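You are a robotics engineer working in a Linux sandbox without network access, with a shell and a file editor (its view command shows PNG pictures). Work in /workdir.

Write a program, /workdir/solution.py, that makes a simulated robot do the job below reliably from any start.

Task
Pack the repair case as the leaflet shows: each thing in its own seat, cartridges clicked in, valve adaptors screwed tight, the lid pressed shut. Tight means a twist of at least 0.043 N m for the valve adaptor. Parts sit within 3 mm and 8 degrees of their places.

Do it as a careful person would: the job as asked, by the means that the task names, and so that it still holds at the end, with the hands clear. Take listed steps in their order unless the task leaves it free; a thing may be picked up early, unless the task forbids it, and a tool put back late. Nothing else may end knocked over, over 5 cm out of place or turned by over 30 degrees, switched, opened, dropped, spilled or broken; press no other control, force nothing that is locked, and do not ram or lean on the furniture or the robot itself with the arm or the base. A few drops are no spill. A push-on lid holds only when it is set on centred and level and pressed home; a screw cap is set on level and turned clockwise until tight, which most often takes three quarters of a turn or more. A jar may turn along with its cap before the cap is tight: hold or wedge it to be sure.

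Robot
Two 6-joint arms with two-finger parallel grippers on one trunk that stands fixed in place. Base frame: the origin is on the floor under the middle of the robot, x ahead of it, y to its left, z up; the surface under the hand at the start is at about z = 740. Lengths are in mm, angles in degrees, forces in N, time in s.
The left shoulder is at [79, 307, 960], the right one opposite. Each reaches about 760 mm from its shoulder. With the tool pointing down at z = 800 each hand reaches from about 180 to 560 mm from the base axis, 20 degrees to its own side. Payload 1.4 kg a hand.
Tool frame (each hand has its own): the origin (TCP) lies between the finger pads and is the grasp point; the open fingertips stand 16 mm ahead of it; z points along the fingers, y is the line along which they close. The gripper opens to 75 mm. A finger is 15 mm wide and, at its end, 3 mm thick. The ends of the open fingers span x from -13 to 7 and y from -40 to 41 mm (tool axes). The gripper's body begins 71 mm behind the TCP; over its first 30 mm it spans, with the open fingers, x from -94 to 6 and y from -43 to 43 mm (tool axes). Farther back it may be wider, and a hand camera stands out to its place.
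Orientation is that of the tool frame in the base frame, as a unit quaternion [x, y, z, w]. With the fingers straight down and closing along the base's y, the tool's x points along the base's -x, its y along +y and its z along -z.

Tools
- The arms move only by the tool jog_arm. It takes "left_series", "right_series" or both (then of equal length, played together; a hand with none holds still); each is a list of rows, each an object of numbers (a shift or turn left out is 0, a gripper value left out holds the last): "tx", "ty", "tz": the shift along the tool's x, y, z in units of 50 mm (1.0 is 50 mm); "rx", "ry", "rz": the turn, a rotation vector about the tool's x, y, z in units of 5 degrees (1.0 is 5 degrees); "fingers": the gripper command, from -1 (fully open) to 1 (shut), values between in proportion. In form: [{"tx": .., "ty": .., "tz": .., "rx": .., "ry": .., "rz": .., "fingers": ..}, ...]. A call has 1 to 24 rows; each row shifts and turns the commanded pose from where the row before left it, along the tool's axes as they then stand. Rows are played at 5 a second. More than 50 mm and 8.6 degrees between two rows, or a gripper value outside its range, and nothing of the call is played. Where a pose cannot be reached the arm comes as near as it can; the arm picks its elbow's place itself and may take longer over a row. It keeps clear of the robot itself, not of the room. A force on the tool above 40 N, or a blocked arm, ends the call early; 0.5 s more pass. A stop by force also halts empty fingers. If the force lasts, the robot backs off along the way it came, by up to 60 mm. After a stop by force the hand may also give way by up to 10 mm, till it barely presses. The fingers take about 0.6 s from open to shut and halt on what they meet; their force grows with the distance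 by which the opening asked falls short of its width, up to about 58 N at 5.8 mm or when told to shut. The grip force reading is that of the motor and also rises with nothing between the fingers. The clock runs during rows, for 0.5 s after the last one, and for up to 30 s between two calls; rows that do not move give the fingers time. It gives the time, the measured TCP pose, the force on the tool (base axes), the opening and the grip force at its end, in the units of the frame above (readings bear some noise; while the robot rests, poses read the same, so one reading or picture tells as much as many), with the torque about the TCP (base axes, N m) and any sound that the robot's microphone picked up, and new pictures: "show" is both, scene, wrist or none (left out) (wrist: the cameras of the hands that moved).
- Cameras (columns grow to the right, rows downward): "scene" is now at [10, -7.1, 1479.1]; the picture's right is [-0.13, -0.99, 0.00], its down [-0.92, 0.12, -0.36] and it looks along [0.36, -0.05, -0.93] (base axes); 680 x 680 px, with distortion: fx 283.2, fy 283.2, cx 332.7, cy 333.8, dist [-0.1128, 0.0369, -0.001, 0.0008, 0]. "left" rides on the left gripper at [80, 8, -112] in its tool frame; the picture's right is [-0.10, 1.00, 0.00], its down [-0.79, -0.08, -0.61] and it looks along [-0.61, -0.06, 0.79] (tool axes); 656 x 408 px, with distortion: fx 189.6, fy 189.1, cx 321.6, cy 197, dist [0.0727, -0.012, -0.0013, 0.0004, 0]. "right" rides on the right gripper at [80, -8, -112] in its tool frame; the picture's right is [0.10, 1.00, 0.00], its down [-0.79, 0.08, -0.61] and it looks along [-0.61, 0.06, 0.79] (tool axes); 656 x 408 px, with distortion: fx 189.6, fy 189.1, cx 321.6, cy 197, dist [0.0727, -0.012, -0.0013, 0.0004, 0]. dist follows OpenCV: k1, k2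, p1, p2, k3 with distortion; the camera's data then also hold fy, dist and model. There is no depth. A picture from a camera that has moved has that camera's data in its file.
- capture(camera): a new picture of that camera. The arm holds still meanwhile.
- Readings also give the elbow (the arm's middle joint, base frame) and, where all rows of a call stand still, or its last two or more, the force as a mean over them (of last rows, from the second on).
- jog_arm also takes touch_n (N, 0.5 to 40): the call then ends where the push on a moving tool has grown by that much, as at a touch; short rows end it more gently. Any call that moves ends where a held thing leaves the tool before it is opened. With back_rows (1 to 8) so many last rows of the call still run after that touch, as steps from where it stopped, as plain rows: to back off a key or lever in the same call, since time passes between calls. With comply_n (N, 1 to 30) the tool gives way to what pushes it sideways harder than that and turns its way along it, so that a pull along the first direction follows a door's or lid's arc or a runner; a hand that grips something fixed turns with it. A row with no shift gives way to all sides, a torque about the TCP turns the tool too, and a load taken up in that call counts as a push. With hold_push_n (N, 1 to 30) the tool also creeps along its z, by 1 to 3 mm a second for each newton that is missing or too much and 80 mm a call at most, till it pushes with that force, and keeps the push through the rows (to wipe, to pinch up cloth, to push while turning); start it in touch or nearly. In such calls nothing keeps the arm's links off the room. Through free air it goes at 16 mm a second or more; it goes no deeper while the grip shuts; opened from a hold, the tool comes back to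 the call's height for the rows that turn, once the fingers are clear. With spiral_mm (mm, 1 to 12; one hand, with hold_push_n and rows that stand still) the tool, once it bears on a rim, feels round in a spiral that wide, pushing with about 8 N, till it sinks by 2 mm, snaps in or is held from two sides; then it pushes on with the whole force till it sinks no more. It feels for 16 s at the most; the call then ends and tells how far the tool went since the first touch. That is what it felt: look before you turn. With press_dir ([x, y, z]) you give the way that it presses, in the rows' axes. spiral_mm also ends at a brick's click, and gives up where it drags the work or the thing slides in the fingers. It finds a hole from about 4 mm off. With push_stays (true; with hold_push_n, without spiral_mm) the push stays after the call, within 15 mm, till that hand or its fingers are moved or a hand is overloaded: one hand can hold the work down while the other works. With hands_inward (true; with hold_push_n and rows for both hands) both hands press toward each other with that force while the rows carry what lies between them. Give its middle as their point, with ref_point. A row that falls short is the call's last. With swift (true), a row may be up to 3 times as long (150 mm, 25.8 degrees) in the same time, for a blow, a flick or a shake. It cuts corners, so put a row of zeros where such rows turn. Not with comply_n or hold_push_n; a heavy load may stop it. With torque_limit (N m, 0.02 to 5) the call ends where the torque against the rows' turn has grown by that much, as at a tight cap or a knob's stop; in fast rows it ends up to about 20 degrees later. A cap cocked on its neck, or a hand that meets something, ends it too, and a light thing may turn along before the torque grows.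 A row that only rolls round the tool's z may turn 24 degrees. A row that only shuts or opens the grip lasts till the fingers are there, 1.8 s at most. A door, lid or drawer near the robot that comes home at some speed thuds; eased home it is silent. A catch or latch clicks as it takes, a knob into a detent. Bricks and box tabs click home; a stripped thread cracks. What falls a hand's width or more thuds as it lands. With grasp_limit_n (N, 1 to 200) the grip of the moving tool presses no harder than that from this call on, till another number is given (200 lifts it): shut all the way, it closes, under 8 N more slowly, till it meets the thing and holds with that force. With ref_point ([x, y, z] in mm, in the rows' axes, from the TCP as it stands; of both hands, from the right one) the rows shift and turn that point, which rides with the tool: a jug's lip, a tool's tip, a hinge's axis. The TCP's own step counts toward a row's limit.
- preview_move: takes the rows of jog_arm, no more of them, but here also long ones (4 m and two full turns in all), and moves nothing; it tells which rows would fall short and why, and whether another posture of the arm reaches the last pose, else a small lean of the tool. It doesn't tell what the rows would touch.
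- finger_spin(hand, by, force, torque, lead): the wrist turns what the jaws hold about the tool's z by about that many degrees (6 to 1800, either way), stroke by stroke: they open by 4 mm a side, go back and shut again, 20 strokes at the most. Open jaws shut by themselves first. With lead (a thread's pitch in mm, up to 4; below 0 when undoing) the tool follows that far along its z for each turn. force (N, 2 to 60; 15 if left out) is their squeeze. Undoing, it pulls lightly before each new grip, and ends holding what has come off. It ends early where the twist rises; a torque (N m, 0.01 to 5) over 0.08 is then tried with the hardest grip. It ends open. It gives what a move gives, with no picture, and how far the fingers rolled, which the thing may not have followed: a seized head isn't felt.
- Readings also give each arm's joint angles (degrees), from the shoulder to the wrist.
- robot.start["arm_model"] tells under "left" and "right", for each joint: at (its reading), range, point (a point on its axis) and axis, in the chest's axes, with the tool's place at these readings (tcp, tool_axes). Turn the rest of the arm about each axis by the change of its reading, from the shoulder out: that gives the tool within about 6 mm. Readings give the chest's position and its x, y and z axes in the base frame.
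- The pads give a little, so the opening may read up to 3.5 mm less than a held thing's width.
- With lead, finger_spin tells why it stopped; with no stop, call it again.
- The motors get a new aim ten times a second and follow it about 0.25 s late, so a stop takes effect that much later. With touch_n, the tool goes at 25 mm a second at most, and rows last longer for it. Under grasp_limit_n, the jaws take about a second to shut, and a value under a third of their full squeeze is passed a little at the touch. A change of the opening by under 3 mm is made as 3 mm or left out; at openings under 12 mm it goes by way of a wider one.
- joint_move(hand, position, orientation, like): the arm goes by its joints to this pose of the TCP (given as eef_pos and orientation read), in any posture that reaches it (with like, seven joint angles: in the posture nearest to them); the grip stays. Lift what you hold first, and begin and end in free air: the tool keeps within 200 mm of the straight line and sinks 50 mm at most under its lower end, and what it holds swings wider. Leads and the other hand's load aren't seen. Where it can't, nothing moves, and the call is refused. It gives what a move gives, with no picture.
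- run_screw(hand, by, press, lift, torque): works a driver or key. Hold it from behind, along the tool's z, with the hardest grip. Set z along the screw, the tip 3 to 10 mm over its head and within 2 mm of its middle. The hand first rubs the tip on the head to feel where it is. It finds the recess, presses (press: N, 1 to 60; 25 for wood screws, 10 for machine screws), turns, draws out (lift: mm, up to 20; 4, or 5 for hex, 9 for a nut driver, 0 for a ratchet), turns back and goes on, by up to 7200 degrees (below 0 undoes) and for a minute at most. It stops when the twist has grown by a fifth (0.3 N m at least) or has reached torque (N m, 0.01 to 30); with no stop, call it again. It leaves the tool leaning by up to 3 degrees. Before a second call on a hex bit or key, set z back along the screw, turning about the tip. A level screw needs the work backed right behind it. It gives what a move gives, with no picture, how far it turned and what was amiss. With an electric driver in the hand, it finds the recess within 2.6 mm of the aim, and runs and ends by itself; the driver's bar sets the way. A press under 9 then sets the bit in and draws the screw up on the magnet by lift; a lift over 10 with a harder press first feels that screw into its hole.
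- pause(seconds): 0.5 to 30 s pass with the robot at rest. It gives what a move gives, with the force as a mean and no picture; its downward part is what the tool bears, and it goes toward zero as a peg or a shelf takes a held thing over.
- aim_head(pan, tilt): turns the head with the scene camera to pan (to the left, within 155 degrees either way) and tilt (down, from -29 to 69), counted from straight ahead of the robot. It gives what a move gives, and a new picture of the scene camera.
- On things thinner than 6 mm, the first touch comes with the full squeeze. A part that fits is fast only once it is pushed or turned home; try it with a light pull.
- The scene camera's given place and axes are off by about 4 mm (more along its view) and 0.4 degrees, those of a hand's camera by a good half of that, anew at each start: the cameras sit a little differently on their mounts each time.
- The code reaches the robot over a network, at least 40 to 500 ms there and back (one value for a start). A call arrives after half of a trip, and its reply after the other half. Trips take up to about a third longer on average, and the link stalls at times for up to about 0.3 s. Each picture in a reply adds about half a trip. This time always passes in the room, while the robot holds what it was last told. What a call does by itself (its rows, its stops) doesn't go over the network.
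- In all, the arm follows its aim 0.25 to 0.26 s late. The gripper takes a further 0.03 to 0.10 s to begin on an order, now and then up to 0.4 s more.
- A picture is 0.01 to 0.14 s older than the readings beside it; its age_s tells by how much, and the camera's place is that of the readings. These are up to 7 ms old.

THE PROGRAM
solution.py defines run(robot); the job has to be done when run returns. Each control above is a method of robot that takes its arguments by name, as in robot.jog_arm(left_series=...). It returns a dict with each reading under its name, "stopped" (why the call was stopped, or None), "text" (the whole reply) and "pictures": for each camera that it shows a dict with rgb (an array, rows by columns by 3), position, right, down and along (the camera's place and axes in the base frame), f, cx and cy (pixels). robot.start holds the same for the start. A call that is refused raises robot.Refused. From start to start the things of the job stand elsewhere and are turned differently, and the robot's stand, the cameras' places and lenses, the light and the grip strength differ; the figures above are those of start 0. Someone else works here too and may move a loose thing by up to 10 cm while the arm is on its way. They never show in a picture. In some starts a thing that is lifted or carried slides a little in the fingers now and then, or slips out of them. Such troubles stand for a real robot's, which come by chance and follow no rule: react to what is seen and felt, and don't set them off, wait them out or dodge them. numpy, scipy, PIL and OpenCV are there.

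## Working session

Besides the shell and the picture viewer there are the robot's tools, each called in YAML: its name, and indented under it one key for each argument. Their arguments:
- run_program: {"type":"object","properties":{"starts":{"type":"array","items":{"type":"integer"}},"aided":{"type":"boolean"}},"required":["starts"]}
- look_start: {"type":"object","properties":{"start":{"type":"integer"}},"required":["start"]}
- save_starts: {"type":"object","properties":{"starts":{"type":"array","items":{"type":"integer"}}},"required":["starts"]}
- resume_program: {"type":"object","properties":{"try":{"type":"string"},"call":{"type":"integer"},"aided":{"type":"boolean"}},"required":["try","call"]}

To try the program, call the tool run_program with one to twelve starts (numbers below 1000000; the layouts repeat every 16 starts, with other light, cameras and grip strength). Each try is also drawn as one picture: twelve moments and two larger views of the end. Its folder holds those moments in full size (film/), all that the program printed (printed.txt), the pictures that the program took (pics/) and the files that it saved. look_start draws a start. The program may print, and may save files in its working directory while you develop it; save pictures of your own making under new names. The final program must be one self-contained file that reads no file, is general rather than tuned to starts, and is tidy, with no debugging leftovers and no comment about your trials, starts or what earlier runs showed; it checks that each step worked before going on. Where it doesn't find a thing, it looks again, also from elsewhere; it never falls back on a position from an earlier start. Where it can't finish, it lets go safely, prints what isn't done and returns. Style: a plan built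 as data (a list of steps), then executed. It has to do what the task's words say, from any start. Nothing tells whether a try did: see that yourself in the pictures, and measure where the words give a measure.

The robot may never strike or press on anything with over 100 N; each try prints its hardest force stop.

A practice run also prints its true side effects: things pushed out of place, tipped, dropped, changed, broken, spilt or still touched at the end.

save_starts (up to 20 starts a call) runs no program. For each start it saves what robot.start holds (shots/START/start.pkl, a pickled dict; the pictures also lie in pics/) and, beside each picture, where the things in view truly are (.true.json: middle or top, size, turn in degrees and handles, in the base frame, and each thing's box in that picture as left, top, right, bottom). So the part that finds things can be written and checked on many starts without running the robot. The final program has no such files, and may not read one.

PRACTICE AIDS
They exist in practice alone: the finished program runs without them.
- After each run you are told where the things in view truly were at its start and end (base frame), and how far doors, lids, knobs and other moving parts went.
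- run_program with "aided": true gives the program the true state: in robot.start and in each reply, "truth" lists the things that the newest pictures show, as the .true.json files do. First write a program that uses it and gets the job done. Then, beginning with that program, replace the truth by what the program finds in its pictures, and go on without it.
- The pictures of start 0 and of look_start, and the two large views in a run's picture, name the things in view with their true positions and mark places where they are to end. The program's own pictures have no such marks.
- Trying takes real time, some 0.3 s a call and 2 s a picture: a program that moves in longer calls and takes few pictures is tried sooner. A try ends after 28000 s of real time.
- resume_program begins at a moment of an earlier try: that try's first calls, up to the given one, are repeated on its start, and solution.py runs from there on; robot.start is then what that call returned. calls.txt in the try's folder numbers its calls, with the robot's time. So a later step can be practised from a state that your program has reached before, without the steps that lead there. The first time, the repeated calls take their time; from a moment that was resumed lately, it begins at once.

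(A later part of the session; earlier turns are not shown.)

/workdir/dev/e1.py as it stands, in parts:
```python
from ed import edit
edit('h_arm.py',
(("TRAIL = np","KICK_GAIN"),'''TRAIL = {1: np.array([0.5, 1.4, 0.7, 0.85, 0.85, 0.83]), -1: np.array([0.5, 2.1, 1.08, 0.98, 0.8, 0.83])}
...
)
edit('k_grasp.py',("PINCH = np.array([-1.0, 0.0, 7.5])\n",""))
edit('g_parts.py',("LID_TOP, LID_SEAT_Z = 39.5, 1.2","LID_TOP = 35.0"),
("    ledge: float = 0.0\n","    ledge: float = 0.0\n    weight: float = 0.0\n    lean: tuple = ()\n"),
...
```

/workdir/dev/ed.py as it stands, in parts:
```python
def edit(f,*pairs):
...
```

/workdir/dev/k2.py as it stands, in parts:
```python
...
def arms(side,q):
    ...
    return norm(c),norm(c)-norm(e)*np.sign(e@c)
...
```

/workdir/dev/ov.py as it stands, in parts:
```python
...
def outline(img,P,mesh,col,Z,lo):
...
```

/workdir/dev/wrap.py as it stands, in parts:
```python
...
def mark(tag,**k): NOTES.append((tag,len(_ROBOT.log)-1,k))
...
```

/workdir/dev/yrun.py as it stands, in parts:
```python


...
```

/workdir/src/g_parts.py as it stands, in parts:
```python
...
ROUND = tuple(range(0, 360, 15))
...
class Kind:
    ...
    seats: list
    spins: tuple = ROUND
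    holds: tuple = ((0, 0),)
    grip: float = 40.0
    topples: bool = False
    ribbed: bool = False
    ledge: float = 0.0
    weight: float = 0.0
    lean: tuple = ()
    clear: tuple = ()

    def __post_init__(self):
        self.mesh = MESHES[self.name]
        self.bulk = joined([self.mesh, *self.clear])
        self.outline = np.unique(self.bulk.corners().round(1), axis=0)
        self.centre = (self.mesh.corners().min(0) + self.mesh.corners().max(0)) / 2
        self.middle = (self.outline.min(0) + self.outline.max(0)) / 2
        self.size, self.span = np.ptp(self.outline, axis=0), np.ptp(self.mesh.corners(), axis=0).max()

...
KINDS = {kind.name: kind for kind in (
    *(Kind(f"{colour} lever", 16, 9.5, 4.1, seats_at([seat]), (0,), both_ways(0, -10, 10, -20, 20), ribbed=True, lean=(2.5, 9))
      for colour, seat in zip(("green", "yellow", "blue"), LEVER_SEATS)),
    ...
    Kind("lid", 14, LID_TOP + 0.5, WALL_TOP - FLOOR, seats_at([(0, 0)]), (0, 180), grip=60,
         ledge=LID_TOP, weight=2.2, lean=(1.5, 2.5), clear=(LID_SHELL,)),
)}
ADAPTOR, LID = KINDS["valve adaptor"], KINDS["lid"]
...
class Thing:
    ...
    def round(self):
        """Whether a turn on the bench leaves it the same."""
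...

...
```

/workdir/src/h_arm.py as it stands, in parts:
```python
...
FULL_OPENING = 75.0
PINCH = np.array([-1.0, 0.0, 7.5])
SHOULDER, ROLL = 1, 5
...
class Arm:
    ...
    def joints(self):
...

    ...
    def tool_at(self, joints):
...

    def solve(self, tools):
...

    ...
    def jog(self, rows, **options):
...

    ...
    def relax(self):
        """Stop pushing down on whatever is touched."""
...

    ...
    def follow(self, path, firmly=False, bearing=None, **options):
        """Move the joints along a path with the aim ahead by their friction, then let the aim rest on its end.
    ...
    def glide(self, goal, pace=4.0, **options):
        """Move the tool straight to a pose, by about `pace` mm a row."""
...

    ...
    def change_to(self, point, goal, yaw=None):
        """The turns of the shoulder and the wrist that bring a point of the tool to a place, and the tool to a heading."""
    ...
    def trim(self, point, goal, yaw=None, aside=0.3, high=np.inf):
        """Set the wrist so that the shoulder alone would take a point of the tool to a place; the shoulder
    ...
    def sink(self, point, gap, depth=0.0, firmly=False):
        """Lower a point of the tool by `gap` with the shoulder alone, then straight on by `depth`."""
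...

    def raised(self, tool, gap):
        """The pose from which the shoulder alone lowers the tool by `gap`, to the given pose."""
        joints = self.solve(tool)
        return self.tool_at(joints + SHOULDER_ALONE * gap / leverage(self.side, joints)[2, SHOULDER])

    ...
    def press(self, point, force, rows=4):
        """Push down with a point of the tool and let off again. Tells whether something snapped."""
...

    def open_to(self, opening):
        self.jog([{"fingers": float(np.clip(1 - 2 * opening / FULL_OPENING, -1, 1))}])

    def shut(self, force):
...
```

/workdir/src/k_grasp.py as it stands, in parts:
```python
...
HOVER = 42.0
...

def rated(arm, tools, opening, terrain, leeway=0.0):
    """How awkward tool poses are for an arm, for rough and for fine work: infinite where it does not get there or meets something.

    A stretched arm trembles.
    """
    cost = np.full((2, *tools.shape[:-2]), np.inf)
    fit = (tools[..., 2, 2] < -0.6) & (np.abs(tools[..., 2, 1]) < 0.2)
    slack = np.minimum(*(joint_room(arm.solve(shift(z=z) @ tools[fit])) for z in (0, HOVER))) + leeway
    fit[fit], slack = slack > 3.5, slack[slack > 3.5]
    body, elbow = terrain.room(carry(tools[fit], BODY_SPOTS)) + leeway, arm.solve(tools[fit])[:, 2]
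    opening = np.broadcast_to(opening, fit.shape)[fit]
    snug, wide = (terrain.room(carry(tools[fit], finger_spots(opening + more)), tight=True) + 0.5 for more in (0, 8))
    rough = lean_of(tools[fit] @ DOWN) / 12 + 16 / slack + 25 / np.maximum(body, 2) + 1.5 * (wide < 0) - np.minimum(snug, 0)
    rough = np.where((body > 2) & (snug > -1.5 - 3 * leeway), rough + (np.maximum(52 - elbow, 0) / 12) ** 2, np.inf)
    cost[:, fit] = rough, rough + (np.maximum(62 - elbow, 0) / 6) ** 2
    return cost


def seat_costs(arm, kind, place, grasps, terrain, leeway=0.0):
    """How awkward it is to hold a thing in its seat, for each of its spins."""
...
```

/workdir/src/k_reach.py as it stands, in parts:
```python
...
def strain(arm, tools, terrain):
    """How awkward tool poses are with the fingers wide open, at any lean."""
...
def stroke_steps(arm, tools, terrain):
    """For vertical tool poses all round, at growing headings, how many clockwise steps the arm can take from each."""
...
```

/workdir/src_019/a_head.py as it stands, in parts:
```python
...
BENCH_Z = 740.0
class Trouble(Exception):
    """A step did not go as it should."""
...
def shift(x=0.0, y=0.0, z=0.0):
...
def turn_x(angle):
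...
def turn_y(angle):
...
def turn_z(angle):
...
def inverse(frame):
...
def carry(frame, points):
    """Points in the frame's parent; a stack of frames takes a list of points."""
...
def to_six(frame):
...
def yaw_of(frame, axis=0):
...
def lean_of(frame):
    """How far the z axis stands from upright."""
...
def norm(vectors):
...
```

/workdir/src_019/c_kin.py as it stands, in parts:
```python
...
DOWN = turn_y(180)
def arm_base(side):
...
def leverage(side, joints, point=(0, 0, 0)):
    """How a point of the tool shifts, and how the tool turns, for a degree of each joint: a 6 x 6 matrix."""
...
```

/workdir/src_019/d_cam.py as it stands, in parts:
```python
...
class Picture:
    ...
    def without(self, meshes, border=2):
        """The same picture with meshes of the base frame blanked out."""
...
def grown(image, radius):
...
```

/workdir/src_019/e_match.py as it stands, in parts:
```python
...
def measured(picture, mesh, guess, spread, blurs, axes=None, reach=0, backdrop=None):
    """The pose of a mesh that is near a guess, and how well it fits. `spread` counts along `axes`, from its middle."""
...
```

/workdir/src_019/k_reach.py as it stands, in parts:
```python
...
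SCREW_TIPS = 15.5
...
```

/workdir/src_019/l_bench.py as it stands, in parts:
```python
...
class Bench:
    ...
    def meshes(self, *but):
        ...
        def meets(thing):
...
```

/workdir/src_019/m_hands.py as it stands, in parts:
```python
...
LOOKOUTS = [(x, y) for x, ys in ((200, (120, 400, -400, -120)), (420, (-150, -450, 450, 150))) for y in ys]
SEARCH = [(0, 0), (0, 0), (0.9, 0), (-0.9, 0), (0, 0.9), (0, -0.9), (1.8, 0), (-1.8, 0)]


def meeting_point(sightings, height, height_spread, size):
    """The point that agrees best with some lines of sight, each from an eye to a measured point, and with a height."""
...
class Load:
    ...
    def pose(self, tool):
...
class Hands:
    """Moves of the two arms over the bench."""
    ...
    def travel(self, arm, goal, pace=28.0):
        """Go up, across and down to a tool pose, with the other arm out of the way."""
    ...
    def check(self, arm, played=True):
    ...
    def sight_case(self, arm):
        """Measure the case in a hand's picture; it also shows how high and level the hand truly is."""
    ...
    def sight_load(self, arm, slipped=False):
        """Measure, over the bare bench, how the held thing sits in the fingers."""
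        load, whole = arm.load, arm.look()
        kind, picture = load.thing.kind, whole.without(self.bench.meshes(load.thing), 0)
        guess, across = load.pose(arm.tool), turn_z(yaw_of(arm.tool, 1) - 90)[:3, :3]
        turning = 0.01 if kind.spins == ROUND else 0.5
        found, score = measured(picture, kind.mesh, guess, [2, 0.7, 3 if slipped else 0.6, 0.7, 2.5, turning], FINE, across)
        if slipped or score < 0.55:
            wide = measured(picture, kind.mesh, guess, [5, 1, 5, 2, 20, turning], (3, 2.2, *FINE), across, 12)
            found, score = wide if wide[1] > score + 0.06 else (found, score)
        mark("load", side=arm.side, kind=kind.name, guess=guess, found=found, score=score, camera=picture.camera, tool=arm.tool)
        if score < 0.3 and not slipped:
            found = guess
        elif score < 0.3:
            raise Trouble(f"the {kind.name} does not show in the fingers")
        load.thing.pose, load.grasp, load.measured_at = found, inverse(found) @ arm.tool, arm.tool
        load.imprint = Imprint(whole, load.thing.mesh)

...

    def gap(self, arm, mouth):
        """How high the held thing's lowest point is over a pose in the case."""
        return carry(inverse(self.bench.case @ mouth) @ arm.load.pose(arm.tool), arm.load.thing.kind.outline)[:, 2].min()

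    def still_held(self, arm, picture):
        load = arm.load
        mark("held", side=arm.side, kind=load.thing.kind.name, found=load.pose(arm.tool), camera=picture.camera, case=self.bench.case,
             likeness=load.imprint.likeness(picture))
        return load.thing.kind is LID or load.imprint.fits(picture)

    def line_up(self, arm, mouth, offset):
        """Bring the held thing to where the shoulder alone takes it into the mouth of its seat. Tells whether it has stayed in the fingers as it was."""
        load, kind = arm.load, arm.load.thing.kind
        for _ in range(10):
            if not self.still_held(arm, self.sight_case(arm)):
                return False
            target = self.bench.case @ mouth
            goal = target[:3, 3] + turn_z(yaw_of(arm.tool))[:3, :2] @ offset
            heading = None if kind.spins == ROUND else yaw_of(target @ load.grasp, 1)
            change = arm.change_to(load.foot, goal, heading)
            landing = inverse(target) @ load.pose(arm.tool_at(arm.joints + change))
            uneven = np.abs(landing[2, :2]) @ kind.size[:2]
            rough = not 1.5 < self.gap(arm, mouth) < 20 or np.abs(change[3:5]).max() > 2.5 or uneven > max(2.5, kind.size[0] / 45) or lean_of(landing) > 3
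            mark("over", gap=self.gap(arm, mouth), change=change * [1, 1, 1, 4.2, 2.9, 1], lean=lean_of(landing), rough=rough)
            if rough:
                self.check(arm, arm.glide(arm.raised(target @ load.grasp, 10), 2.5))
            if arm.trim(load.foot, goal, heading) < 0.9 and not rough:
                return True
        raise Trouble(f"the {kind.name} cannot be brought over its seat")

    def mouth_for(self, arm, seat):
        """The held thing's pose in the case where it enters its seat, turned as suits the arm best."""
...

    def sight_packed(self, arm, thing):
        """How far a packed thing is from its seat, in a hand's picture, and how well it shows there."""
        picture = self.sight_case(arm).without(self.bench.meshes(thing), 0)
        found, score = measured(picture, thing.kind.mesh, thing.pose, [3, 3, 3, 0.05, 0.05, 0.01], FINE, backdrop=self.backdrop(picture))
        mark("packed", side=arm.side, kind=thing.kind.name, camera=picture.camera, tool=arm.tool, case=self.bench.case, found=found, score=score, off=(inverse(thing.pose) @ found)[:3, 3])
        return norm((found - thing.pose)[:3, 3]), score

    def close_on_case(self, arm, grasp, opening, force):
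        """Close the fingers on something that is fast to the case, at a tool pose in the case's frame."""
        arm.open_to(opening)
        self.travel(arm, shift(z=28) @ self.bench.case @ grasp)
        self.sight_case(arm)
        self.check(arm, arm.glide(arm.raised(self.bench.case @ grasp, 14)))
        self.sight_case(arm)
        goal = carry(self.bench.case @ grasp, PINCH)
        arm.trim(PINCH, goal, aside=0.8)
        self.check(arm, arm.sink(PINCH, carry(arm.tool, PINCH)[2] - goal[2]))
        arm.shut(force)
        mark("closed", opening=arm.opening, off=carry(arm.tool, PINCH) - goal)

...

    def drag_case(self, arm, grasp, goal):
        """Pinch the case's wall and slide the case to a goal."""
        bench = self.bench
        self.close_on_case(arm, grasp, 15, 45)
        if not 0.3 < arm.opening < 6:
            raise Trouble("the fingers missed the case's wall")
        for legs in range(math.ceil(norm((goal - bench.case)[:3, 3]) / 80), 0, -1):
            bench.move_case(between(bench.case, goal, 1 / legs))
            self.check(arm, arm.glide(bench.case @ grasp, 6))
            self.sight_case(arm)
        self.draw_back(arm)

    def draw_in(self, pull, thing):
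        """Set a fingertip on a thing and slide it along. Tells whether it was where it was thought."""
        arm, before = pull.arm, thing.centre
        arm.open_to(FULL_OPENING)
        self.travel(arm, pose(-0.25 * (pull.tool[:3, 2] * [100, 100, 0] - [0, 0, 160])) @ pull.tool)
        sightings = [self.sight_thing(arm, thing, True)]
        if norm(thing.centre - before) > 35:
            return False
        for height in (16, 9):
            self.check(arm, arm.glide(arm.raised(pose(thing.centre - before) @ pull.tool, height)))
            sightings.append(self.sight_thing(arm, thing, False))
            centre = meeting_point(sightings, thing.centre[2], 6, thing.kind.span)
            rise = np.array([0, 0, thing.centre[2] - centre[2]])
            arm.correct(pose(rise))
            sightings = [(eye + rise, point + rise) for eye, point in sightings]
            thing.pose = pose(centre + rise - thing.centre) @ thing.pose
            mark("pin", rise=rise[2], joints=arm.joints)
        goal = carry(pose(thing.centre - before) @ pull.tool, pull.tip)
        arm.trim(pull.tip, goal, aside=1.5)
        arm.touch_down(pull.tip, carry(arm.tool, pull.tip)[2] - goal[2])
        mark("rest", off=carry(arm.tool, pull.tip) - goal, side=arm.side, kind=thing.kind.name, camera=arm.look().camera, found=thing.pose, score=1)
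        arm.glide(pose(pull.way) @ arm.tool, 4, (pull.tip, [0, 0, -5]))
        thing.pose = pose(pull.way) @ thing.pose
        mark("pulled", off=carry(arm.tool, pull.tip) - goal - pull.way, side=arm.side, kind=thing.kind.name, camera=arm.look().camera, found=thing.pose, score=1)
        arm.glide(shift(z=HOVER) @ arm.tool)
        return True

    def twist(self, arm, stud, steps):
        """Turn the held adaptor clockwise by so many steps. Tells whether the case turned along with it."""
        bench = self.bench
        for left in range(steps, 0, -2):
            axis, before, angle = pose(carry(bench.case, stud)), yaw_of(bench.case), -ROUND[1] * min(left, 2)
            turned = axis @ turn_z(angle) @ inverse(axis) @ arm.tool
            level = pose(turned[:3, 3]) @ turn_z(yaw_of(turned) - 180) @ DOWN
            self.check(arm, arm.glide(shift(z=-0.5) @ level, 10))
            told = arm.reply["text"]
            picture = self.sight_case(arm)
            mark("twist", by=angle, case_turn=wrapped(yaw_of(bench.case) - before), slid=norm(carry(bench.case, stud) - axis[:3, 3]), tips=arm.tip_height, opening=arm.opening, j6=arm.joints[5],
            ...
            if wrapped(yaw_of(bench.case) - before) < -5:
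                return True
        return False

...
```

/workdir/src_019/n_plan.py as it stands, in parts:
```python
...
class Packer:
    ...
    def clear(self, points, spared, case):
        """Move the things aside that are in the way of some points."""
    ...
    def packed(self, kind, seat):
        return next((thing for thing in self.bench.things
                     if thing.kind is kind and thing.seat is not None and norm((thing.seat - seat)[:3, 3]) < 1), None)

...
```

```bash
cd /workdir/dev && cat > e2.py <<'E'
from ed import edit
edit('g_parts.py',
 ("    lean: tuple = ()\n","    lean: tuple = (0, 0)\n"),
 ("lean=(2.5, 9)","lean=(2.5, 14)"),("lean=(1.5, 2.5)","lean=(1.7, 2.8)"),
 ("        self.centre = (self.mesh","        self.underside = self.outline[self.outline[:, 2] < self.outline[:, 2].min() + 0.5]\n        self.centre = (self.mesh"))
edit('h_arm.py',
 ('''    def raised(self, tool, gap):''','''    def shove(self, point, way):
        """Move a point of the tool sideways with the wrist alone, which gives way to what it meets."""
        change = np.linalg.solve(leverage(self.side, self.joints, point)[[0, 1, 5], 3:], [*way[:2], 0])
        return self.follow(self.joints + np.outer(np.linspace(0.2, 1, 5), [0, 0, 0, *change]))

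    def raised(self, tool, gap):'''))
edit('m_hands.py',
 ("(1.8, 0), (-1.8, 0)]\n","(1.8, 0), (-1.8, 0)]\nENTRY_MARGIN = 2.0\nTHREAD_PITCH, TIGHT_TWIST = 0.8, 0.06\n"),
 ('''        turning = 0.01 if kind.spins == ROUND else 0.5
        found, score = measured(picture, kind.mesh, guess, [2, 0.7, 3 if slipped else 0.6, 0.7, 2.5, turning], FINE, across)
''','''        tipping, turning = 0.3 if any(kind.lean) and not slipped else 2.5, 0.01 if kind.spins == ROUND else 0.5
        found, score = measured(picture, kind.mesh, guess, [2, 0.7, 3 if slipped else 0.6, 0.7, tipping, turning], FINE, across)
'''),
 (("    def gap(self, arm, mouth):","    def still_held"),'''    def gaps(self, arm):
        """How high the corners of the held thing's underside are over the rim of its seat."""
        kind = arm.load.thing.kind
        return carry(arm.load.pose(arm.tool), kind.underside)[:, 2] - BENCH_Z - kind.seats[0][2, 3] - kind.rim

'''),
 (("    def line_up(self","    def sight_packed"),'''    def line_up(self, arm, entry):
        """Bring the held thing to where the shoulder alone takes it to a pose in the case. Tells whether it has stayed in the fingers as it was."""
        load, kind = arm.load, arm.load.thing.kind
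        for _ in range(10):
            if not self.still_held(arm, self.sight_case(arm)):
                return False
            target = self.bench.case @ entry
            heading = None if kind.spins == ROUND else yaw_of(target @ load.grasp, 1)
            change = arm.change_to(load.foot, target[:3, 3], heading)
            landing = inverse(target) @ load.pose(arm.tool_at(arm.joints + change))
            uneven = np.abs(landing[2, :2]) @ kind.size[:2] > max(2.5, kind.size[0] / 56) or lean_of(landing) > 3
            rough = uneven or not 1.5 < self.gaps(arm).min() < 20 or np.abs(change[3:5]).max() > 2.5
            mark("over", gap=self.gaps(arm).min(), change=change * [1, 1, 1, 4.2, 2.9, 1], lean=lean_of(landing), rough=rough)
            if rough:
                self.check(arm, arm.glide(arm.raised(target @ load.grasp, 10), 2.5))
            if arm.trim(load.foot, target[:3, 3], heading) < 0.9 and not rough:
                return True
        raise Trouble(f"the {kind.name} cannot be brought over its seat")

    def way_in(self, arm, seat):
        """The seat, turned as suits the arm best, and the corner of it that a long thing enters first."""
        load, kind, terrain = arm.load, arm.load.thing.kind, self.bench.terrain(arm.load.thing)
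        place, spins = self.bench.case @ seat, turn_z(np.array(kind.spins))
        cost = seat_costs(arm, kind, place, load.grasp, terrain, leeway=2.5)
        if kind is ADAPTOR:
            cost -= np.minimum(stroke_steps(arm, place @ spins @ load.grasp, terrain), 10) / 2
        if np.isinf(cost).all():
            raise Trouble(f"the {kind.name} cannot get to its seat as it is held")
        seat = seat @ spins[cost.argmin()]
        corners = np.array([[1, 1, 0], [1, -1, 0], [-1, 1, 0], [-1, -1, 0]]) * any(kind.lean)
        tools = self.bench.case @ seat @ np.array([leaning(kind, corner, *kind.lean) for corner in corners]) @ load.grasp
        homeward = corners @ carry(inverse(self.bench.case @ seat), arm_base(arm.side))
        return seat, corners[np.argmin(np.minimum(strain(arm, tools, terrain), 50) - homeward / 300)]

    def lean_in(self, arm, seat, corner):
        """Dip the held thing's low corner into its seat, shove it against the two walls there, and lay the thing down from there."""
        load, kind = arm.load, arm.load.thing.kind
        spot, turn = carry(inverse(load.grasp), corner * kind.size / 2), (self.bench.case @ seat)[:3, :3]
        self.check(arm, arm.sink(spot, self.gaps(arm).min() + kind.rim / 2))
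        arm.trim(spot, carry(arm.tool, spot) - [0, 0, self.gaps(arm).min() + kind.rim / 2], aside=4, high=kind.rim / 6)
        before, depth = carry(arm.tool, spot), -self.gaps(arm).min()
        self.check(arm, arm.shove(spot, (ENTRY_MARGIN + 4) * turn @ corner))
        mark("shoved", depth=depth, went=(carry(arm.tool, spot) - before) @ turn * (corner + [0, 0, 1]),
             past=(carry(inverse(self.bench.case @ seat), carry(arm.tool, spot)) * corner - kind.size / 2)[:2], corner=corner[:2])
        place = pose(carry(arm.tool, spot) - turn @ (corner * kind.size / 2), turn @ turn_z(yaw_of(inverse(pose(turn=turn)) @ load.pose(arm.tool)))[:3, :3])
        place[2, 3] = BENCH_Z + seat[2, 3]
        leans = [(along, 1) for along in np.linspace(1, 0, 5)] + [(0, across) for across in np.linspace(0.9, 0, 10)]
        tools = place @ np.array([leaning(kind, corner, *each) for each in np.multiply(leans, kind.lean)]) @ load.grasp
        self.check(arm, arm.follow(arm.solve(tools), firmly=True, bearing=(load.foot, 0.8 * turn @ corner - [0, 0, 3])))

    def insert(self, arm, seat, presses=()):
        """Bring the held thing over its seat by the hand's camera and lower it in, then press harder and harder till it snaps."""
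        bench, load, kind = self.bench, arm.load, arm.load.thing.kind
        corner = None
        for offset in SEARCH:
            arriving = corner is None
            if arriving:
                seat, corner = self.way_in(arm, seat)
            entry = shift(z=kind.rim) @ seat @ shift(*offset)
            if corner.any():
                entry = entry @ pose(-ENTRY_MARGIN * corner - [0, 0, 1]) @ turn_z(75 * sum(offset) / kind.size[0]) @ leaning(kind, corner, *kind.lean)
            if arriving:
                self.travel(arm, arm.raised(bench.case @ entry @ load.grasp, 24 if kind is LID else 15))
            if self.line_up(arm, entry):
                if corner.any():
                    self.lean_in(arm, seat, corner)
                else:
                    first = min(kind.rim, 4.5)
                    self.check(arm, arm.sink(load.foot, self.gaps(arm).min() + first, kind.rim - first + 1, firmly=True))
                picture = self.sight_case(arm)
                unmoved, gap = self.still_held(arm, picture), self.gaps(arm).max()
                mark("sunk", elbow=arm.joints[2], lean=lean_of(arm.tool @ DOWN), gaps=[round(self.gaps(arm).min(), 1), round(gap, 1)], off=to_six(inverse(bench.case @ seat) @ load.pose(arm.tool)))
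                if unmoved and gap < (-2 if kind is LID else -0.5 * kind.rim) and (not presses or any(arm.press(PINCH, force) for force in presses)):
                    load.thing.seat = seat
                    return
                if unmoved and abs(gap) < 2.5 and not corner.any():
                    ray = load.thing.centre - picture.camera[:3, 3]
                    load.grasp = inverse(pose(-self.gaps(arm).min() * ray / ray[2]) @ load.pose(arm.tool)) @ arm.tool
                arm.sink(load.foot, min(self.gaps(arm).min(), 0) - (18 if corner.any() else 11))
                if unmoved:
                    continue
            self.travel(arm, load.measured_at)
            self.sight_load(arm, slipped=True)
            corner = None
        raise Trouble(f"the {kind.name} does not go into its seat")

'''),
 (("    def close_on_case","    def drag_case"),'''    def hover_at(self, arm, grasp, opening):
        """Bring the open fingers to where the shoulder alone lowers them to a tool pose in the case's frame. Returns the hand's picture."""
        arm.open_to(opening)
        self.travel(arm, arm.raised(self.bench.case @ grasp, 20), 34)
        picture = self.sight_case(arm)
        if norm((arm.raised(self.bench.case @ grasp, 20) - arm.tool)[:3, 3]) > 9:
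            self.check(arm, arm.glide(arm.raised(self.bench.case @ grasp, 16)))
            picture = self.sight_case(arm)
        return picture

    def close_on_case(self, arm, grasp, force):
        """Lower the hovering fingers to a tool pose in the case's frame, and close them."""
        goal = carry(self.bench.case @ grasp, PINCH)
        arm.trim(PINCH, goal, aside=0.9)
        self.check(arm, arm.sink(PINCH, carry(arm.tool, PINCH)[2] - goal[2]))
        arm.trim(PINCH, goal, aside=2, high=1.5)
        arm.shut(force)
        mark("closed", opening=arm.opening, off=carry(arm.tool, PINCH) - goal)

    def draw_back(self, arm, height=HOVER):
        """Open the fingers a little and lift them clear."""
        arm.open_to(arm.opening + 9)
        arm.glide(shift(z=height) @ arm.tool, 3)

'''),
 ("        self.close_on_case(arm, grasp, 15, 45)\n","        self.hover_at(arm, grasp, 15)\n        self.close_on_case(arm, grasp, 45)\n"),
 ("arm.glide(pose(pull.way) @ arm.tool, 4, (pull.tip, [0, 0, -5]))","arm.glide(pose(pull.way) @ arm.tool, 4, bearing=(pull.tip, [0, 0, -5]))"),
 (("    def twist(self",None),'''    def twist(self, arm, stud, angle):
        """Turn the held adaptor clockwise. Tells whether the twist has grown to that of a tight one."""
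        spot = carry(inverse(arm.tool) @ self.bench.case, stud) * [1, 0, 1]
        axis, angles = pose(carry(arm.tool, spot)), np.linspace(0, angle, 1 + math.ceil(angle / 6))[1:]
        tools = shift(z=-THREAD_PITCH * angles / 360) @ axis @ turn_z(-angles) @ inverse(axis) @ arm.tool
        roll = arm.joints[ROLL]
        played = arm.follow(arm.solve(tools), bearing=(spot, [0, 0, -1.5]), torque_limit=TIGHT_TWIST)
        mark("twist", by=angle, roll=arm.joints[ROLL] - roll, stopped=str(arm.reply["stopped"]), tips=arm.tip_height, opening=arm.opening,
             drift=carry(arm.tool, spot) - axis[:3, 3], moment=arm.reply[arm.side + "_moment"][2] * 100)
        return not played and "torque" in str(arm.reply["stopped"])

    def screw_tight(self, thing, force=25, strokes=16):
        """Turn an adaptor on its stud, stroke by stroke, till it is down and its twist has grown."""
        stud, spins, stops = thing.seat[:3, 3], turn_z(np.array(ROUND)), 0
        for _ in range(strokes):
            terrain, holder = self.bench.terrain(thing), next((arm for arm in self.arms if arm.load), None)
            if holder:
                axis = pose(thing.centre)
                arm, holder.load = holder, None
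                arm.relax()
                steps = stroke_steps(arm, axis @ spins @ inverse(axis) @ arm.tool, terrain)[0]
            else:
                grasps = shift(*stud[:2], 15) @ spins @ DOWN @ shift(-PINCH[0])
                runs = np.array([stroke_steps(arm, self.bench.case @ shift(z=SCREW_TIPS) @ grasps, terrain) for arm in self.arms])
                which, start = np.unravel_index(runs.argmax(), runs.shape)
                arm, steps = self.arms[which], runs.max()
                if steps < 2:
                    raise Trouble("no hand has room to turn the valve adaptor")
                picture = self.hover_at(arm, shift(z=thing.seat[2, 3] + 3.5) @ grasps[start], ADAPTOR.width + 9)
                found, score = measured(picture.without(self.bench.meshes(thing), 0), ADAPTOR.mesh, thing.pose, [0.2, 0.2, 3, 0.05, 0.05, 0.01],
                                        FINE, backdrop=self.backdrop(picture))
                mark("height", z=found[2, 3] - BENCH_Z, score=score * 100, side=arm.side, kind=ADAPTOR.name, camera=picture.camera, found=found)
                if score > 0.5:
                    thing.seat = shift(*stud[:2], np.clip(found[2, 3] - BENCH_Z, 10, 15))
                    thing.pose = self.bench.case @ thing.seat
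                self.close_on_case(arm, shift(z=max(thing.seat[2, 3] + 3, SCREW_TIPS)) @ grasps[start], force)
            if not 0.7 * ADAPTOR.width < arm.opening < ADAPTOR.width + 2:
                raise Trouble("the fingers missed the valve adaptor on its stud")
            stops = (stops + 1) * (steps > 0 and self.twist(arm, stud, steps * ROUND[1]))
            self.draw_back(arm, 14)
            if stops > 1 and thing.seat[2, 3] < 11.2:
                return arm
        raise Trouble("the valve adaptor does not get tight")


'''))
edit('k_grasp.py',
 ('''def rated(arm''','''def leaning(kind, corner, lengthwise, crosswise):
    """A thing's pose, in its own frame, when it is tipped up about a corner of its underside."""
    pivot = pose(corner * kind.size / 2)
    return pivot @ turn_y(corner[0] * lengthwise) @ turn_x(-corner[1] * crosswise) @ inverse(pivot)


def rated(arm'''))
edit('n_plan.py',("norm((thing.seat - seat)[:3, 3]) < 1","norm((thing.seat - seat)[:2, 3]) < 1"))
E
python3 e2.py && cd .. && ./build.sh dev/yrun.py && cat dev/dry.py && cat dev/lay.py | head -30
```

```text
2382 solution.py
from heads import *
import numpy as np,time,copy
G=load_src(); globals().update(G); np.set_printoptions(precision=0,suppress=True)
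from lay import layouts
LAY=layouts()
NM={'rim tape':'rim tape','patch tin':'patch tin','brake pad':'brake pad','marking chalk':'chalk','glue pot':'glue pot','lamp cell':'lamp cell','gas cartridge':'cartridge','tyre lever':None}
if not os.path.exists('dry.pkl'):
    out={}
    for s,(d,T) in enumerate(heads()):
        P=Picture(d).without([m.moved(parking(a)) for a in SIGNS for m in (PALM,fingers_mesh(75))],7); B=Bench(); B.survey(P); B.update(P)
        for n,p,sz,yaw,tilt in LAY[s]:
            if n in NM and all(norm(t.centre[:2]-p[:2])>20 for t in B.things):
                k=KINDS[NM[n]] if NM[n] else [k for k in B.missing() if 'lever' in k.name][0]; B.things.append(Thing(k,shift(p[0],p[1],740)@turn_z(yaw+90*('pad' in n))))
        for k in B.missing(): print(s,'missing',k.name)
        out[s]=(B.case,cv2.imencode('.png',B.fixtures)[1],cv2.imencode('.png',B.firm.astype('u1'))[1],[(t.kind.name,t.pose) for t in B.things])
    pickle.dump(out,open('dry.pkl','wb'))
D=pickle.load(open('dry.pkl','rb'))
class R: start=pickle.load(open('../shots/0/start.pkl','rb'))
def short(k): return k.name.split()[0 if 'lever' in k.name else -1][:3]
class Mock(Hands):
    def head_picture(s): pass
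    def seek(s,k): pass
    def take(s,arm,t,tool,finely):
        arm.load=Load(t,inverse(t.pose)@tool,10,t.pose); s.o.append(f"{short(t.kind)}:{arm.side[0]}{lean_of(tool@DOWN):.0f}"); s.n+=1; return True
    def set_down(s,arm,tool,rest): arm.load.thing.pose=rest; arm.load=None; s.o[-1]+='>'
    def insert(s,arm,seat,presses=()):
        m=s.mouth_for(arm,seat); t=arm.load.thing; t.seat=m@shift(z=-t.kind.rim); t.pose=s.bench.case@t.seat; e=arm.solve(t.pose@arm.load.grasp)[2]; s.o[-1]+=f'/{e:.0f}'*int(e<62)
    def let_go(s,arm): t=arm.load.thing; arm.load=None; return t
    def sight_packed(s,a,t): pass
    def draw_back(s,a): pass
    def drag_case(s,arm,grasp,goal): s.o.append(f"DRAG{arm.side[0]}{lean_of(grasp@DOWN):.0f}{np.r_[(goal-s.bench.case)[:2,3],wrapped(yaw_of(goal)-yaw_of(s.bench.case))]}"); s.bench.move_case(goal)
    def draw_in(s,p,t): s.o.append(f"PULL{short(t.kind)}{t.centre[:2]}{p.arm.side[0]}{lean_of(p.tool@DOWN):.0f}/{p.arm.solve(p.tool)[2]:.0f}{p.way[:2]}"); t.pose=pose(p.way)@t.pose; return True
    def screw_tight(s,t):
        g=shift(*t.seat[:2,3],SCREW_TIPS+15)@turn_z(np.array(ROUND))@DOWN@shift(1); s.o[-1]+='~%d'%max(stroke_steps(a,s.bench.case@g,s.bench.terrain(t)).max() for a in s.arms)
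        for a in s.arms: a.load=None
def setup(s):
    P=Packer(R); H=P.hands=Mock(R); H.o=[]; H.n=0; B=P.bench=H.bench; P.arms=H.arms
    B.case,f,m,th=D[s]; B.fixtures=cv2.imdecode(f,0); B.firm=cv2.imdecode(m,0)>0; B.things=[Thing(KINDS[n],p) for n,p in th]; B.update=lambda p:None
    return P,H,B
if __name__=='__main__':
  for s in map(int,sys.argv[1:]) if sys.argv[1:] else range(16):
    P,H,B=setup(s); t0=time.time()
    for st in PLAN[1:]:
        try: st.action(P,*st.arguments)
        except Trouble as e: H.o.append(f'!!{st.text}: {e}!!'); [setattr(a,'load',None) for a in H.arms]
    print(s,f'{time.time()-t0:.0f}s n={H.n}',' '.join(H.o),flush=True)
import re,numpy as np,cv2
def layouts():
    out={}
    for l in open('/workdir/truths.txt'):
        if l.startswith('start'): cur=out.setdefault(int(l.split()[1]),[]); continue
        m=re.match(r'\s*(.*?) (\[.*?\]) (\[.*?\]) (\S+) (\S+)',l); cur.append((m[1],eval(m[2]),eval(m[3]),float(m[4]),m[5]))
    return out
if __name__=='__main__':
    ims=[]; k=.27
    def px(x,y): return (int((750-y)*k),int((900-x)*k))
    for s,T in layouts().items():
        im=np.full((int(850*k),int(1500*k),3),255,'u1')
        for y in(300,-300):
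            for r,c in((500,(0,200,0)),(617,(0,160,255))): cv2.circle(im,px(60,y),int(r*k),c,1)
        cv2.line(im,px(150,430),px(150,-430),(0,0,0),2)
        for n,p,sz,yaw,tilt in T:
            c,sn=np.cos(np.radians(yaw)),np.sin(np.radians(yaw))
            P=np.array([px(p[0]+c*a*sz[0]/2-sn*b*sz[1]/2,p[1]+sn*a*sz[0]/2+c*b*sz[1]/2) for a,b in((1,1),(1,-1),(-1,-1),(-1,1))])
            col=(0,0,255) if 'adaptor' in n else (255,0,0) if 'lid' in n else (0,120,0) if 'cartr' in n else (60,60,60)
            if max(sz)>200: cv2.polylines(im,[P],True,col,1); cv2.line(im,px(*p[:2]),px(p[0]+c*100,p[1]+sn*100),col,1)
            else: cv2.fillPoly(im,[P],col)
        cv2.putText(im,str(s),(3,14),0,.5,(0,0,0)); cv2.rectangle(im,(0,0),im.shape[1::-1],(0,0,0)); ims.append(im)
    cv2.imwrite('../v/lay.png',np.vstack([np.hstack(ims[i:i+4]) for i in range(0,16,4)]))
    import pickle
    from PIL import Image
    M=Image.new('RGB',(4*450,4*300))
    for s in range(16):
        r=pickle.load(open(f'../shots/{s}/start.pkl','rb')); M.paste(Image.fromarray(r['pictures']['scene']['rgb'][60:460,40:640]).resize((450,300),Image.LANCZOS),(s%4*450,s//4*300))
    M.save('../v/lay2.png')
```

```bash
cd /workdir/dev && cat > e3.py <<'E'
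from ed import edit
edit('m_hands.py',
 (("        place = pose(carry(arm.tool, spot) - turn","        leans = "),'''        place = shift(*carry(arm.tool, spot)[:2], BENCH_Z + seat[2, 3]) @ turn_z(yaw_of(load.pose(arm.tool))) @ pose(-corner * kind.size / 2)
'''),
 ("24 if kind is LID else 15","30 if kind is LID else 15"))
edit('h_arm.py',
 ('''        self.jog([{"fingers": float(np.clip(1 - 2 * opening / FULL_OPENING, -1, 1))}])''',
  '''        if abs(opening - self.opening) > 2:
            self.jog([{"fingers": float(np.clip(1 - 2 * opening / FULL_OPENING, -1, 1))}])'''))
edit('/workdir/dev/dry.py',("m=s.mouth_for(arm,seat); t=arm.load.thing; t.seat=m@shift(z=-t.kind.rim);","t=arm.load.thing; t.seat,c=s.way_in(arm,seat);"))
E
python3 e3.py; cat > y9.py <<'E'
ONLY = ['look', 'bring', 'lever', 'adaptor 1', 'lid', 'clear']
ATTEMPTS = 2
_ins = Hands.insert
_done = set()
def _insert(self, arm, seat, presses=()):
    global SEARCH
    load, kind = arm.load, arm.load.thing.kind
    trials = {'green lever': [(1, 0, 0, 0), (1, 1.3, 1.3, 0), (1, -1.3, -1.3, 0), (1, 1.3, -1.3, .5), (1, -1.3, 1.3, -.5)],
              'yellow lever': [(0, 0, 0, 0)] * 3 + [(1, 0, 0, .7), (1, 0, 0, -.7)],
              'blue lever': [(0, 0, 0, 0)] * 2,
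              'lid': [(1, 0, 0, 0), (0, 0, 0, 0), (1, 1.3, 1.3, 0), (1, -1.3, -1.3, 0), (1, 0, 0, .3), (1, 0, 0, -.3), (0, 0, 0, 0)]}.get(kind.name, [])
    if kind.name in _done: trials = []
    _done.add(kind.name)
    search, lean = SEARCH, kind.lean
    for leaning_, x, y, yaw in trials:
        grasp = load.grasp
        SEARCH, kind.lean, load.grasp = [(0, 0)], lean if leaning_ else (0, 0), shift(x, y) @ turn_z(yaw) @ grasp
        mark('trial', how=np.array([leaning_, x, y, yaw]))
        moved = load.grasp
        try:
            _ins(self, arm, seat, ())
            mark('IN')
            load.thing.seat = None
            arm.glide(shift(z=16) @ arm.tool, 2.5)
        except Trouble as t:
            mark('OUT', why=str(t)[-22:])
        finally:
            SEARCH, kind.lean = search, lean
            load.grasp = grasp
        self.check(arm)
    _ins(self, arm, seat, presses)
Hands.insert = _insert
E
cd .. && ./build.sh dev/yrun.py dev/y9.py && cd dev && python3 dry.py 3 6 8 12 1 11 13 14 | cut -c1-420
```

```text
2414 solution.py
3 14s n=25 cel:l0> car:r0> pad:l8> tap:l0> DRAGr0[-84.  64.  12.] gre:l23 yel:l38 blu:l15> blu:l0 car:r0 car:r0/62 key:l0 tin:l23 tap:l0/57 pad:l0 pad:l0 ada:r30> ada:r0/48~15 ada:r38> ada:l0~15 cel:l0 cel:l0 hea:l0 cha:l8 pot:l0 lid:r0
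6 23s n=26 key:l0> tin:l0> cha:l0> pot:l0> DRAGl0[-31. 148.   0.] gre:l23 yel:l0 blu:l0 car:r0> car:l0 car:r0> car:l0 key:l0 tin:l0 tap:l0 pad:l0 pad:l15 ada:r30> ada:l0~6 ada:r30> ada:l0~4 cel:l30 cel:l38 hea:l0/62 cha:l0/60 pot:l0 lid:r38/56
8 11s n=25 tin:l0> tap:l0> pad:l0> key:r0> DRAGr0[-54. 133. -24.] gre:l30 yel:l0 blu:l0/60 car:r0 car:r0 key:r0 tin:l0 tap:l0 pad:l0 pad:l8 ada:r45> ada:r0~15 ada:r0> ada:r30> ada:r0~15 cel:l0/61 cel:l0 hea:l0 cha:l0 pot:l0 lid:r15
12 14s n=23 DRAGr0[-90.  13.   0.] gre:l0 yel:l0 blu:l0> blu:l0/59 car:r0 car:r0 key:l23 tin:r30 tap:l23 pad:r0 pad:l0/60 ada:r0~15 ada:r45> ada:r0~15 cel:l0> cel:r0 cel:l8> cel:l37> cel:r0 hea:r0 cha:r38 pot:l23 lid:r38
1 11s n=23 hea:r0> DRAGr0[-69.   7.   0.] PULLgre[761. 143.]l56/34[-65. 113.] gre:l45> gre:l45/57 yel:l38/56 blu:r38 car:r0 car:r0 key:l38> key:r0 tin:r38 tap:r23 pad:r0/60 pad:r45 ada:r30> ada:r0~15 ada:r30> ada:l0~14 cel:l0 cel:l0 hea:r0 cha:l0/57 pot:l8/55 lid:r0
11 20s n=26 tin:l0> DRAGr0[-2. 49.  0.] gre:r8 yel:l8/61 blu:l8> blu:l15/59 car:r0 car:r15 key:r0 tin:l0 tap:l0 pad:r0 pad:l15 ada:r0> ada:r30> ada:r0~15 ada:r0> ada:r30> ada:r0~15 cel:r0 cel:l0> cel:r0 hea:l0> hea:r0 cha:l30/58 pot:r0 lid:r15
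13 19s n=23 gre:l0/60 yel:l8/60 blu:l15/59 car:r0 car:r0 key:l0 tin:l8 tap:r0 pad:l15/56 pad:l38> pad:r0 ada:r30> ada:r0~15 ada:r30> ada:r0~15 cel:l0> cel:r0 cel:l0> cel:r0 hea:r0 cha:l30/56 pot:r0 lid:r0
14 19s n=29 cel:l0> tap:r0> car:r0> ada:r0> DRAGr0[-127.  -13.   12.] gre:l30> gre:l45/60 PULLyel[687. 209.]l32/33[-122.  -44.] yel:l0> yel:l38/51 blu:l38/58 car:r0 car:r0 key:l0> key:r0 tin:r23 tap:r0 pad:l0> pad:r8 pad:l30/57 ada:r30> ada:r0~15 ada:r23> ada:r0~15 cel:l0 cel:l0 hea:l0/58 cha:l0/58 pot:l8/58 lid:r45> lid:r0
```

run_program:
  starts: [3,6,8,12]
  aided: true

```text
start 3: the program ran to its end; ended at 1643 s after 830 calls; force stops 0; side effects: none; picture: runs/020_start3/film.png
truly, at the start (base frame, mm): repair case middle [434.0, -34.0, 751.0], turned 82.0 degrees; tyre lever middle [241.0, 217.0, 746.0], turned -5.0 degrees; tyre lever middle [636.0, 213.0, 746.0], turned 126.0 degrees; tyre lever middle [581.0, 370.0, 746.0], turned -103.0 degrees; rim tape middle [363.0, 204.0, 748.0], turned -76.0 degrees; patch tin middle [207.0, 135.0, 749.0], turned 160.0 degrees; round spoke key middle [504.0, 259.0, 746.0], turned 92.0 degrees; brake pad middle [243.0, 65.0, 747.0], turned 120.0 degrees; brake pad middle [418.0, 284.0, 747.0], turned 162.0 degrees; glue pot middle [369.0, 277.0, 755.0], turned 38.0 degrees; marking chalk middle [235.0, -152.0, 755.0], turned -101.0 degrees; inflator head middle [509.0, 183.0, 755.0], turned -95.0 degrees; lamp cell middle [261.0, 291.0, 755.0], turned -142.0 degrees; lamp cell middle [443.0, 203.0, 755.0], turned -159.0 degrees; gas cartridge middle [240.0, -44.0, 751.0], turned 96.0 degrees; gas cartridge middle [297.0, -250.0, 751.0], turned -6.0 degrees
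truly, at the end (base frame, mm): repair case middle [361.0, -27.0, 751.0], turned 92.0 degrees; tyre lever middle [304.0, -104.0, 752.0], turned 92.0 degrees; tyre lever middle [335.0, -104.0, 752.0], turned 92.0 degrees; tyre lever middle [366.0, -102.0, 752.0], turned 92.0 degrees; rim tape middle [363.0, 204.0, 748.0], turned -76.0 degrees; patch tin middle [207.0, 135.0, 749.0], turned 160.0 degrees; round spoke key middle [504.0, 259.0, 746.0], turned 92.0 degrees; brake pad middle [304.0, 278.0, 747.0], turned 30.0 degrees; brake pad middle [418.0, 284.0, 747.0], turned 162.0 degrees; glue pot middle [369.0, 277.0, 755.0], turned 38.0 degrees; marking chalk middle [235.0, -152.0, 755.0], turned -101.0 degrees; inflator head middle [509.0, 183.0, 755.0], turned -95.0 degrees; lamp cell middle [261.0, 291.0, 755.0], turned -142.0 degrees; lamp cell middle [443.0, 203.0, 755.0], turned -159.0 degrees; gas cartridge middle [423.0, -279.0, 751.0], turned 0.0 degrees; gas cartridge middle [307.0, -249.0, 751.0], turned 5.0 degrees
screw on valve adaptor 1: the fingers missed the valve adaptor on its stud
screw on valve adaptor 1: the fingers missed the valve adaptor on its stud
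FAILED screw on valve adaptor 1
real 1536 cpu 123

start 6: the program ran to its end; ended at 2593 s after 1145 calls; force stops 0; side effects: none; picture: runs/020_start6/film.png
truly, at the start (base frame, mm): repair case middle [431.0, 4.0, 751.0], turned -1.0 degrees; tyre lever middle [484.0, 332.0, 746.0], turned 29.0 degrees; tyre lever middle [254.0, 373.0, 746.0], turned 83.0 degrees; tyre lever middle [607.0, 386.0, 746.0], turned -10.0 degrees; rim tape middle [388.0, 382.0, 748.0], turned -62.0 degrees; patch tin middle [444.0, 206.0, 749.0], turned 56.0 degrees; round spoke key middle [306.0, 168.0, 746.0], turned 158.0 degrees; brake pad middle [587.0, 273.0, 747.0], turned 35.0 degrees; brake pad middle [318.0, 499.0, 747.0], turned -172.0 degrees; glue pot middle [500.0, 163.0, 755.0], turned 3.0 degrees; marking chalk middle [408.0, 260.0, 755.0], turned 90.0 degrees; inflator head middle [497.0, 498.0, 755.0], turned 126.0 degrees; lamp cell middle [630.0, 445.0, 755.0], turned -111.0 degrees; lamp cell middle [629.0, 74.0, 755.0], turned -161.0 degrees; gas cartridge middle [425.0, -126.0, 751.0], turned -172.0 degrees; gas cartridge middle [339.0, -330.0, 751.0], turned 15.0 degrees
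truly, at the end (base frame, mm): repair case middle [405.0, 160.0, 751.0], turned -8.0 degrees; tyre lever middle [339.0, 230.0, 752.0], turned -8.0 degrees; tyre lever middle [335.0, 200.0, 752.0], turned -8.0 degrees; tyre lever middle [330.0, 169.0, 752.0], turned -8.0 degrees; rim tape middle [388.0, 382.0, 748.0], turned -62.0 degrees; patch tin middle [354.0, 439.0, 749.0], turned -124.0 degrees; round spoke key middle [316.0, 21.0, 746.0], turned 128.0 degrees; brake pad middle [587.0, 273.0, 747.0], turned 35.0 degrees; brake pad middle [318.0, 499.0, 747.0], turned -172.0 degrees; glue pot middle [397.0, 1.0, 755.0], turned -176.0 degrees; marking chalk middle [536.0, 298.0, 755.0], turned 75.0 degrees; inflator head middle [497.0, 498.0, 755.0], turned 126.0 degrees; lamp cell middle [630.0, 445.0, 755.0], turned -111.0 degrees; lamp cell middle [629.0, 74.0, 755.0], turned -161.0 degrees; gas cartridge middle [425.0, -126.0, 751.0], turned -172.0 degrees; gas cartridge middle [339.0, -330.0, 751.0], turned 15.0 degrees
bring the case near: the case does not come near
screw on valve adaptor 1: the valve adaptor does not get tight
screw on valve adaptor 1: the valve adaptor does not get tight
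FAILED screw on valve adaptor 1
real 2288 cpu 172

start 8: the program ran to its end; ended at 1838 s after 878 calls; force stops 0; side effects: none; picture: runs/020_start8/film.png
truly, at the start (base frame, mm): repair case middle [436.0, -111.0, 751.0], turned -106.0 degrees; tyre lever middle [492.0, 316.0, 746.0], turned -138.0 degrees; tyre lever middle [335.0, 320.0, 746.0], turned 11.0 degrees; tyre lever middle [640.0, 168.0, 746.0], turned 164.0 degrees; rim tape middle [430.0, 156.0, 748.0], turned 60.0 degrees; patch tin middle [353.0, 125.0, 749.0], turned -40.0 degrees; round spoke key middle [252.0, -97.0, 746.0], turned -152.0 degrees; brake pad middle [533.0, 175.0, 747.0], turned 102.0 degrees; brake pad middle [273.0, 65.0, 747.0], turned -100.0 degrees; glue pot middle [347.0, 219.0, 755.0], turned -1.0 degrees; marking chalk middle [425.0, 259.0, 755.0], turned -156.0 degrees; inflator head middle [272.0, 126.0, 755.0], turned -160.0 degrees; lamp cell middle [326.0, 254.0, 755.0], turned -9.0 degrees; lamp cell middle [483.0, 172.0, 755.0], turned -120.0 degrees; gas cartridge middle [366.0, -354.0, 751.0], turned -104.0 degrees; gas cartridge middle [260.0, -501.0, 751.0], turned 141.0 degrees
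truly, at the end (base frame, mm): repair case middle [384.0, -47.0, 751.0], turned -126.0 degrees; tyre lever middle [478.0, -20.0, 752.0], turned -126.0 degrees; tyre lever middle [453.0, -2.0, 752.0], turned -126.0 degrees; tyre lever middle [428.0, 16.0, 752.0], turned -126.0 degrees; rim tape middle [430.0, 156.0, 748.0], turned 60.0 degrees; patch tin middle [315.0, 172.0, 749.0], turned 20.0 degrees; round spoke key middle [251.0, 16.0, 746.0], turned 179.0 degrees; brake pad middle [533.0, 175.0, 747.0], turned 102.0 degrees; brake pad middle [273.0, 65.0, 747.0], turned -100.0 degrees; glue pot middle [347.0, 219.0, 755.0], turned -1.0 degrees; marking chalk middle [425.0, 259.0, 755.0], turned -156.0 degrees; inflator head middle [272.0, 126.0, 755.0], turned -160.0 degrees; lamp cell middle [326.0, 254.0, 755.0], turned -9.0 degrees; lamp cell middle [483.0, 172.0, 755.0], turned -120.0 degrees; gas cartridge middle [366.0, -354.0, 751.0], turned -104.0 degrees; gas cartridge middle [260.0, -501.0, 751.0], turned 141.0 degrees
bring the case near: the case is not where it was
bring the case near: the case is not where it was
FAILED bring the case near
lay in blue lever: the blue lever cannot get to its seat as it is held
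screw on valve adaptor 1: the fingers missed the valve adaptor on its stud
screw on valve adaptor 1: the fingers missed the valve adaptor on its stud
FAILED screw on valve adaptor 1
real 1833 cpu 141

start 12: the program ran to its end; ended at 3125 s after 1688 calls; force stops 0; side effects: none; picture: runs/020_start12/film.png
truly, at the start (base frame, mm): repair case middle [440.0, -100.0, 751.0], turned -90.0 degrees; tyre lever middle [406.0, 425.0, 746.0], turned -137.0 degrees; tyre lever middle [346.0, 282.0, 746.0], turned 5.0 degrees; tyre lever middle [497.0, 273.0, 746.0], turned -93.0 degrees; rim tape middle [599.0, 407.0, 748.0], turned -153.0 degrees; patch tin middle [614.0, -119.0, 749.0], turned -101.0 degrees; round spoke key middle [568.0, 121.0, 746.0], turned 176.0 degrees; brake pad middle [475.0, 88.0, 747.0], turned 109.0 degrees; brake pad middle [310.0, 107.0, 747.0], turned -140.0 degrees; glue pot middle [493.0, 172.0, 755.0], turned 20.0 degrees; marking chalk middle [618.0, -49.0, 755.0], turned 157.0 degrees; inflator head middle [383.0, 94.0, 755.0], turned -173.0 degrees; lamp cell middle [550.0, 314.0, 755.0], turned 107.0 degrees; lamp cell middle [560.0, 234.0, 755.0], turned 86.0 degrees; gas cartridge middle [319.0, -352.0, 751.0], turned -59.0 degrees; gas cartridge middle [355.0, -531.0, 751.0], turned -50.0 degrees
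truly, at the end (base frame, mm): repair case middle [364.0, -82.0, 751.0], turned -90.0 degrees; tyre lever middle [423.0, -6.0, 752.0], turned -90.0 degrees; tyre lever middle [393.0, -6.0, 752.0], turned -90.0 degrees; tyre lever middle [379.0, -11.0, 755.0], turned -90.0 degrees; rim tape middle [599.0, 407.0, 748.0], turned -153.0 degrees; patch tin middle [614.0, -119.0, 749.0], turned -101.0 degrees; round spoke key middle [568.0, 121.0, 746.0], turned 176.0 degrees; brake pad middle [338.0, 201.0, 747.0], turned 91.0 degrees; brake pad middle [310.0, 107.0, 747.0], turned -140.0 degrees; glue pot middle [493.0, 172.0, 755.0], turned 20.0 degrees; marking chalk middle [618.0, -49.0, 755.0], turned 157.0 degrees; inflator head middle [383.0, 94.0, 755.0], turned -173.0 degrees; lamp cell middle [550.0, 314.0, 755.0], turned 107.0 degrees; lamp cell middle [560.0, 234.0, 755.0], turned 86.0 degrees; gas cartridge middle [319.0, -352.0, 751.0], turned -59.0 degrees; gas cartridge middle [355.0, -531.0, 751.0], turned -50.0 degrees
lay in green lever: the green lever has left the fingers
lay in green lever: the green lever does not show
FAILED lay in green lever
lay in yellow lever: the yellow lever does not go into its seat
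screw on valve adaptor 1: the fingers missed the valve adaptor on its stud
screw on valve adaptor 1: the fingers missed the valve adaptor on its stud
FAILED screw on valve adaptor 1
press on lid: the lid does not go into its seat
press on lid: the lid does not go into its seat
FAILED press on lid
real 3212 cpu 233
```

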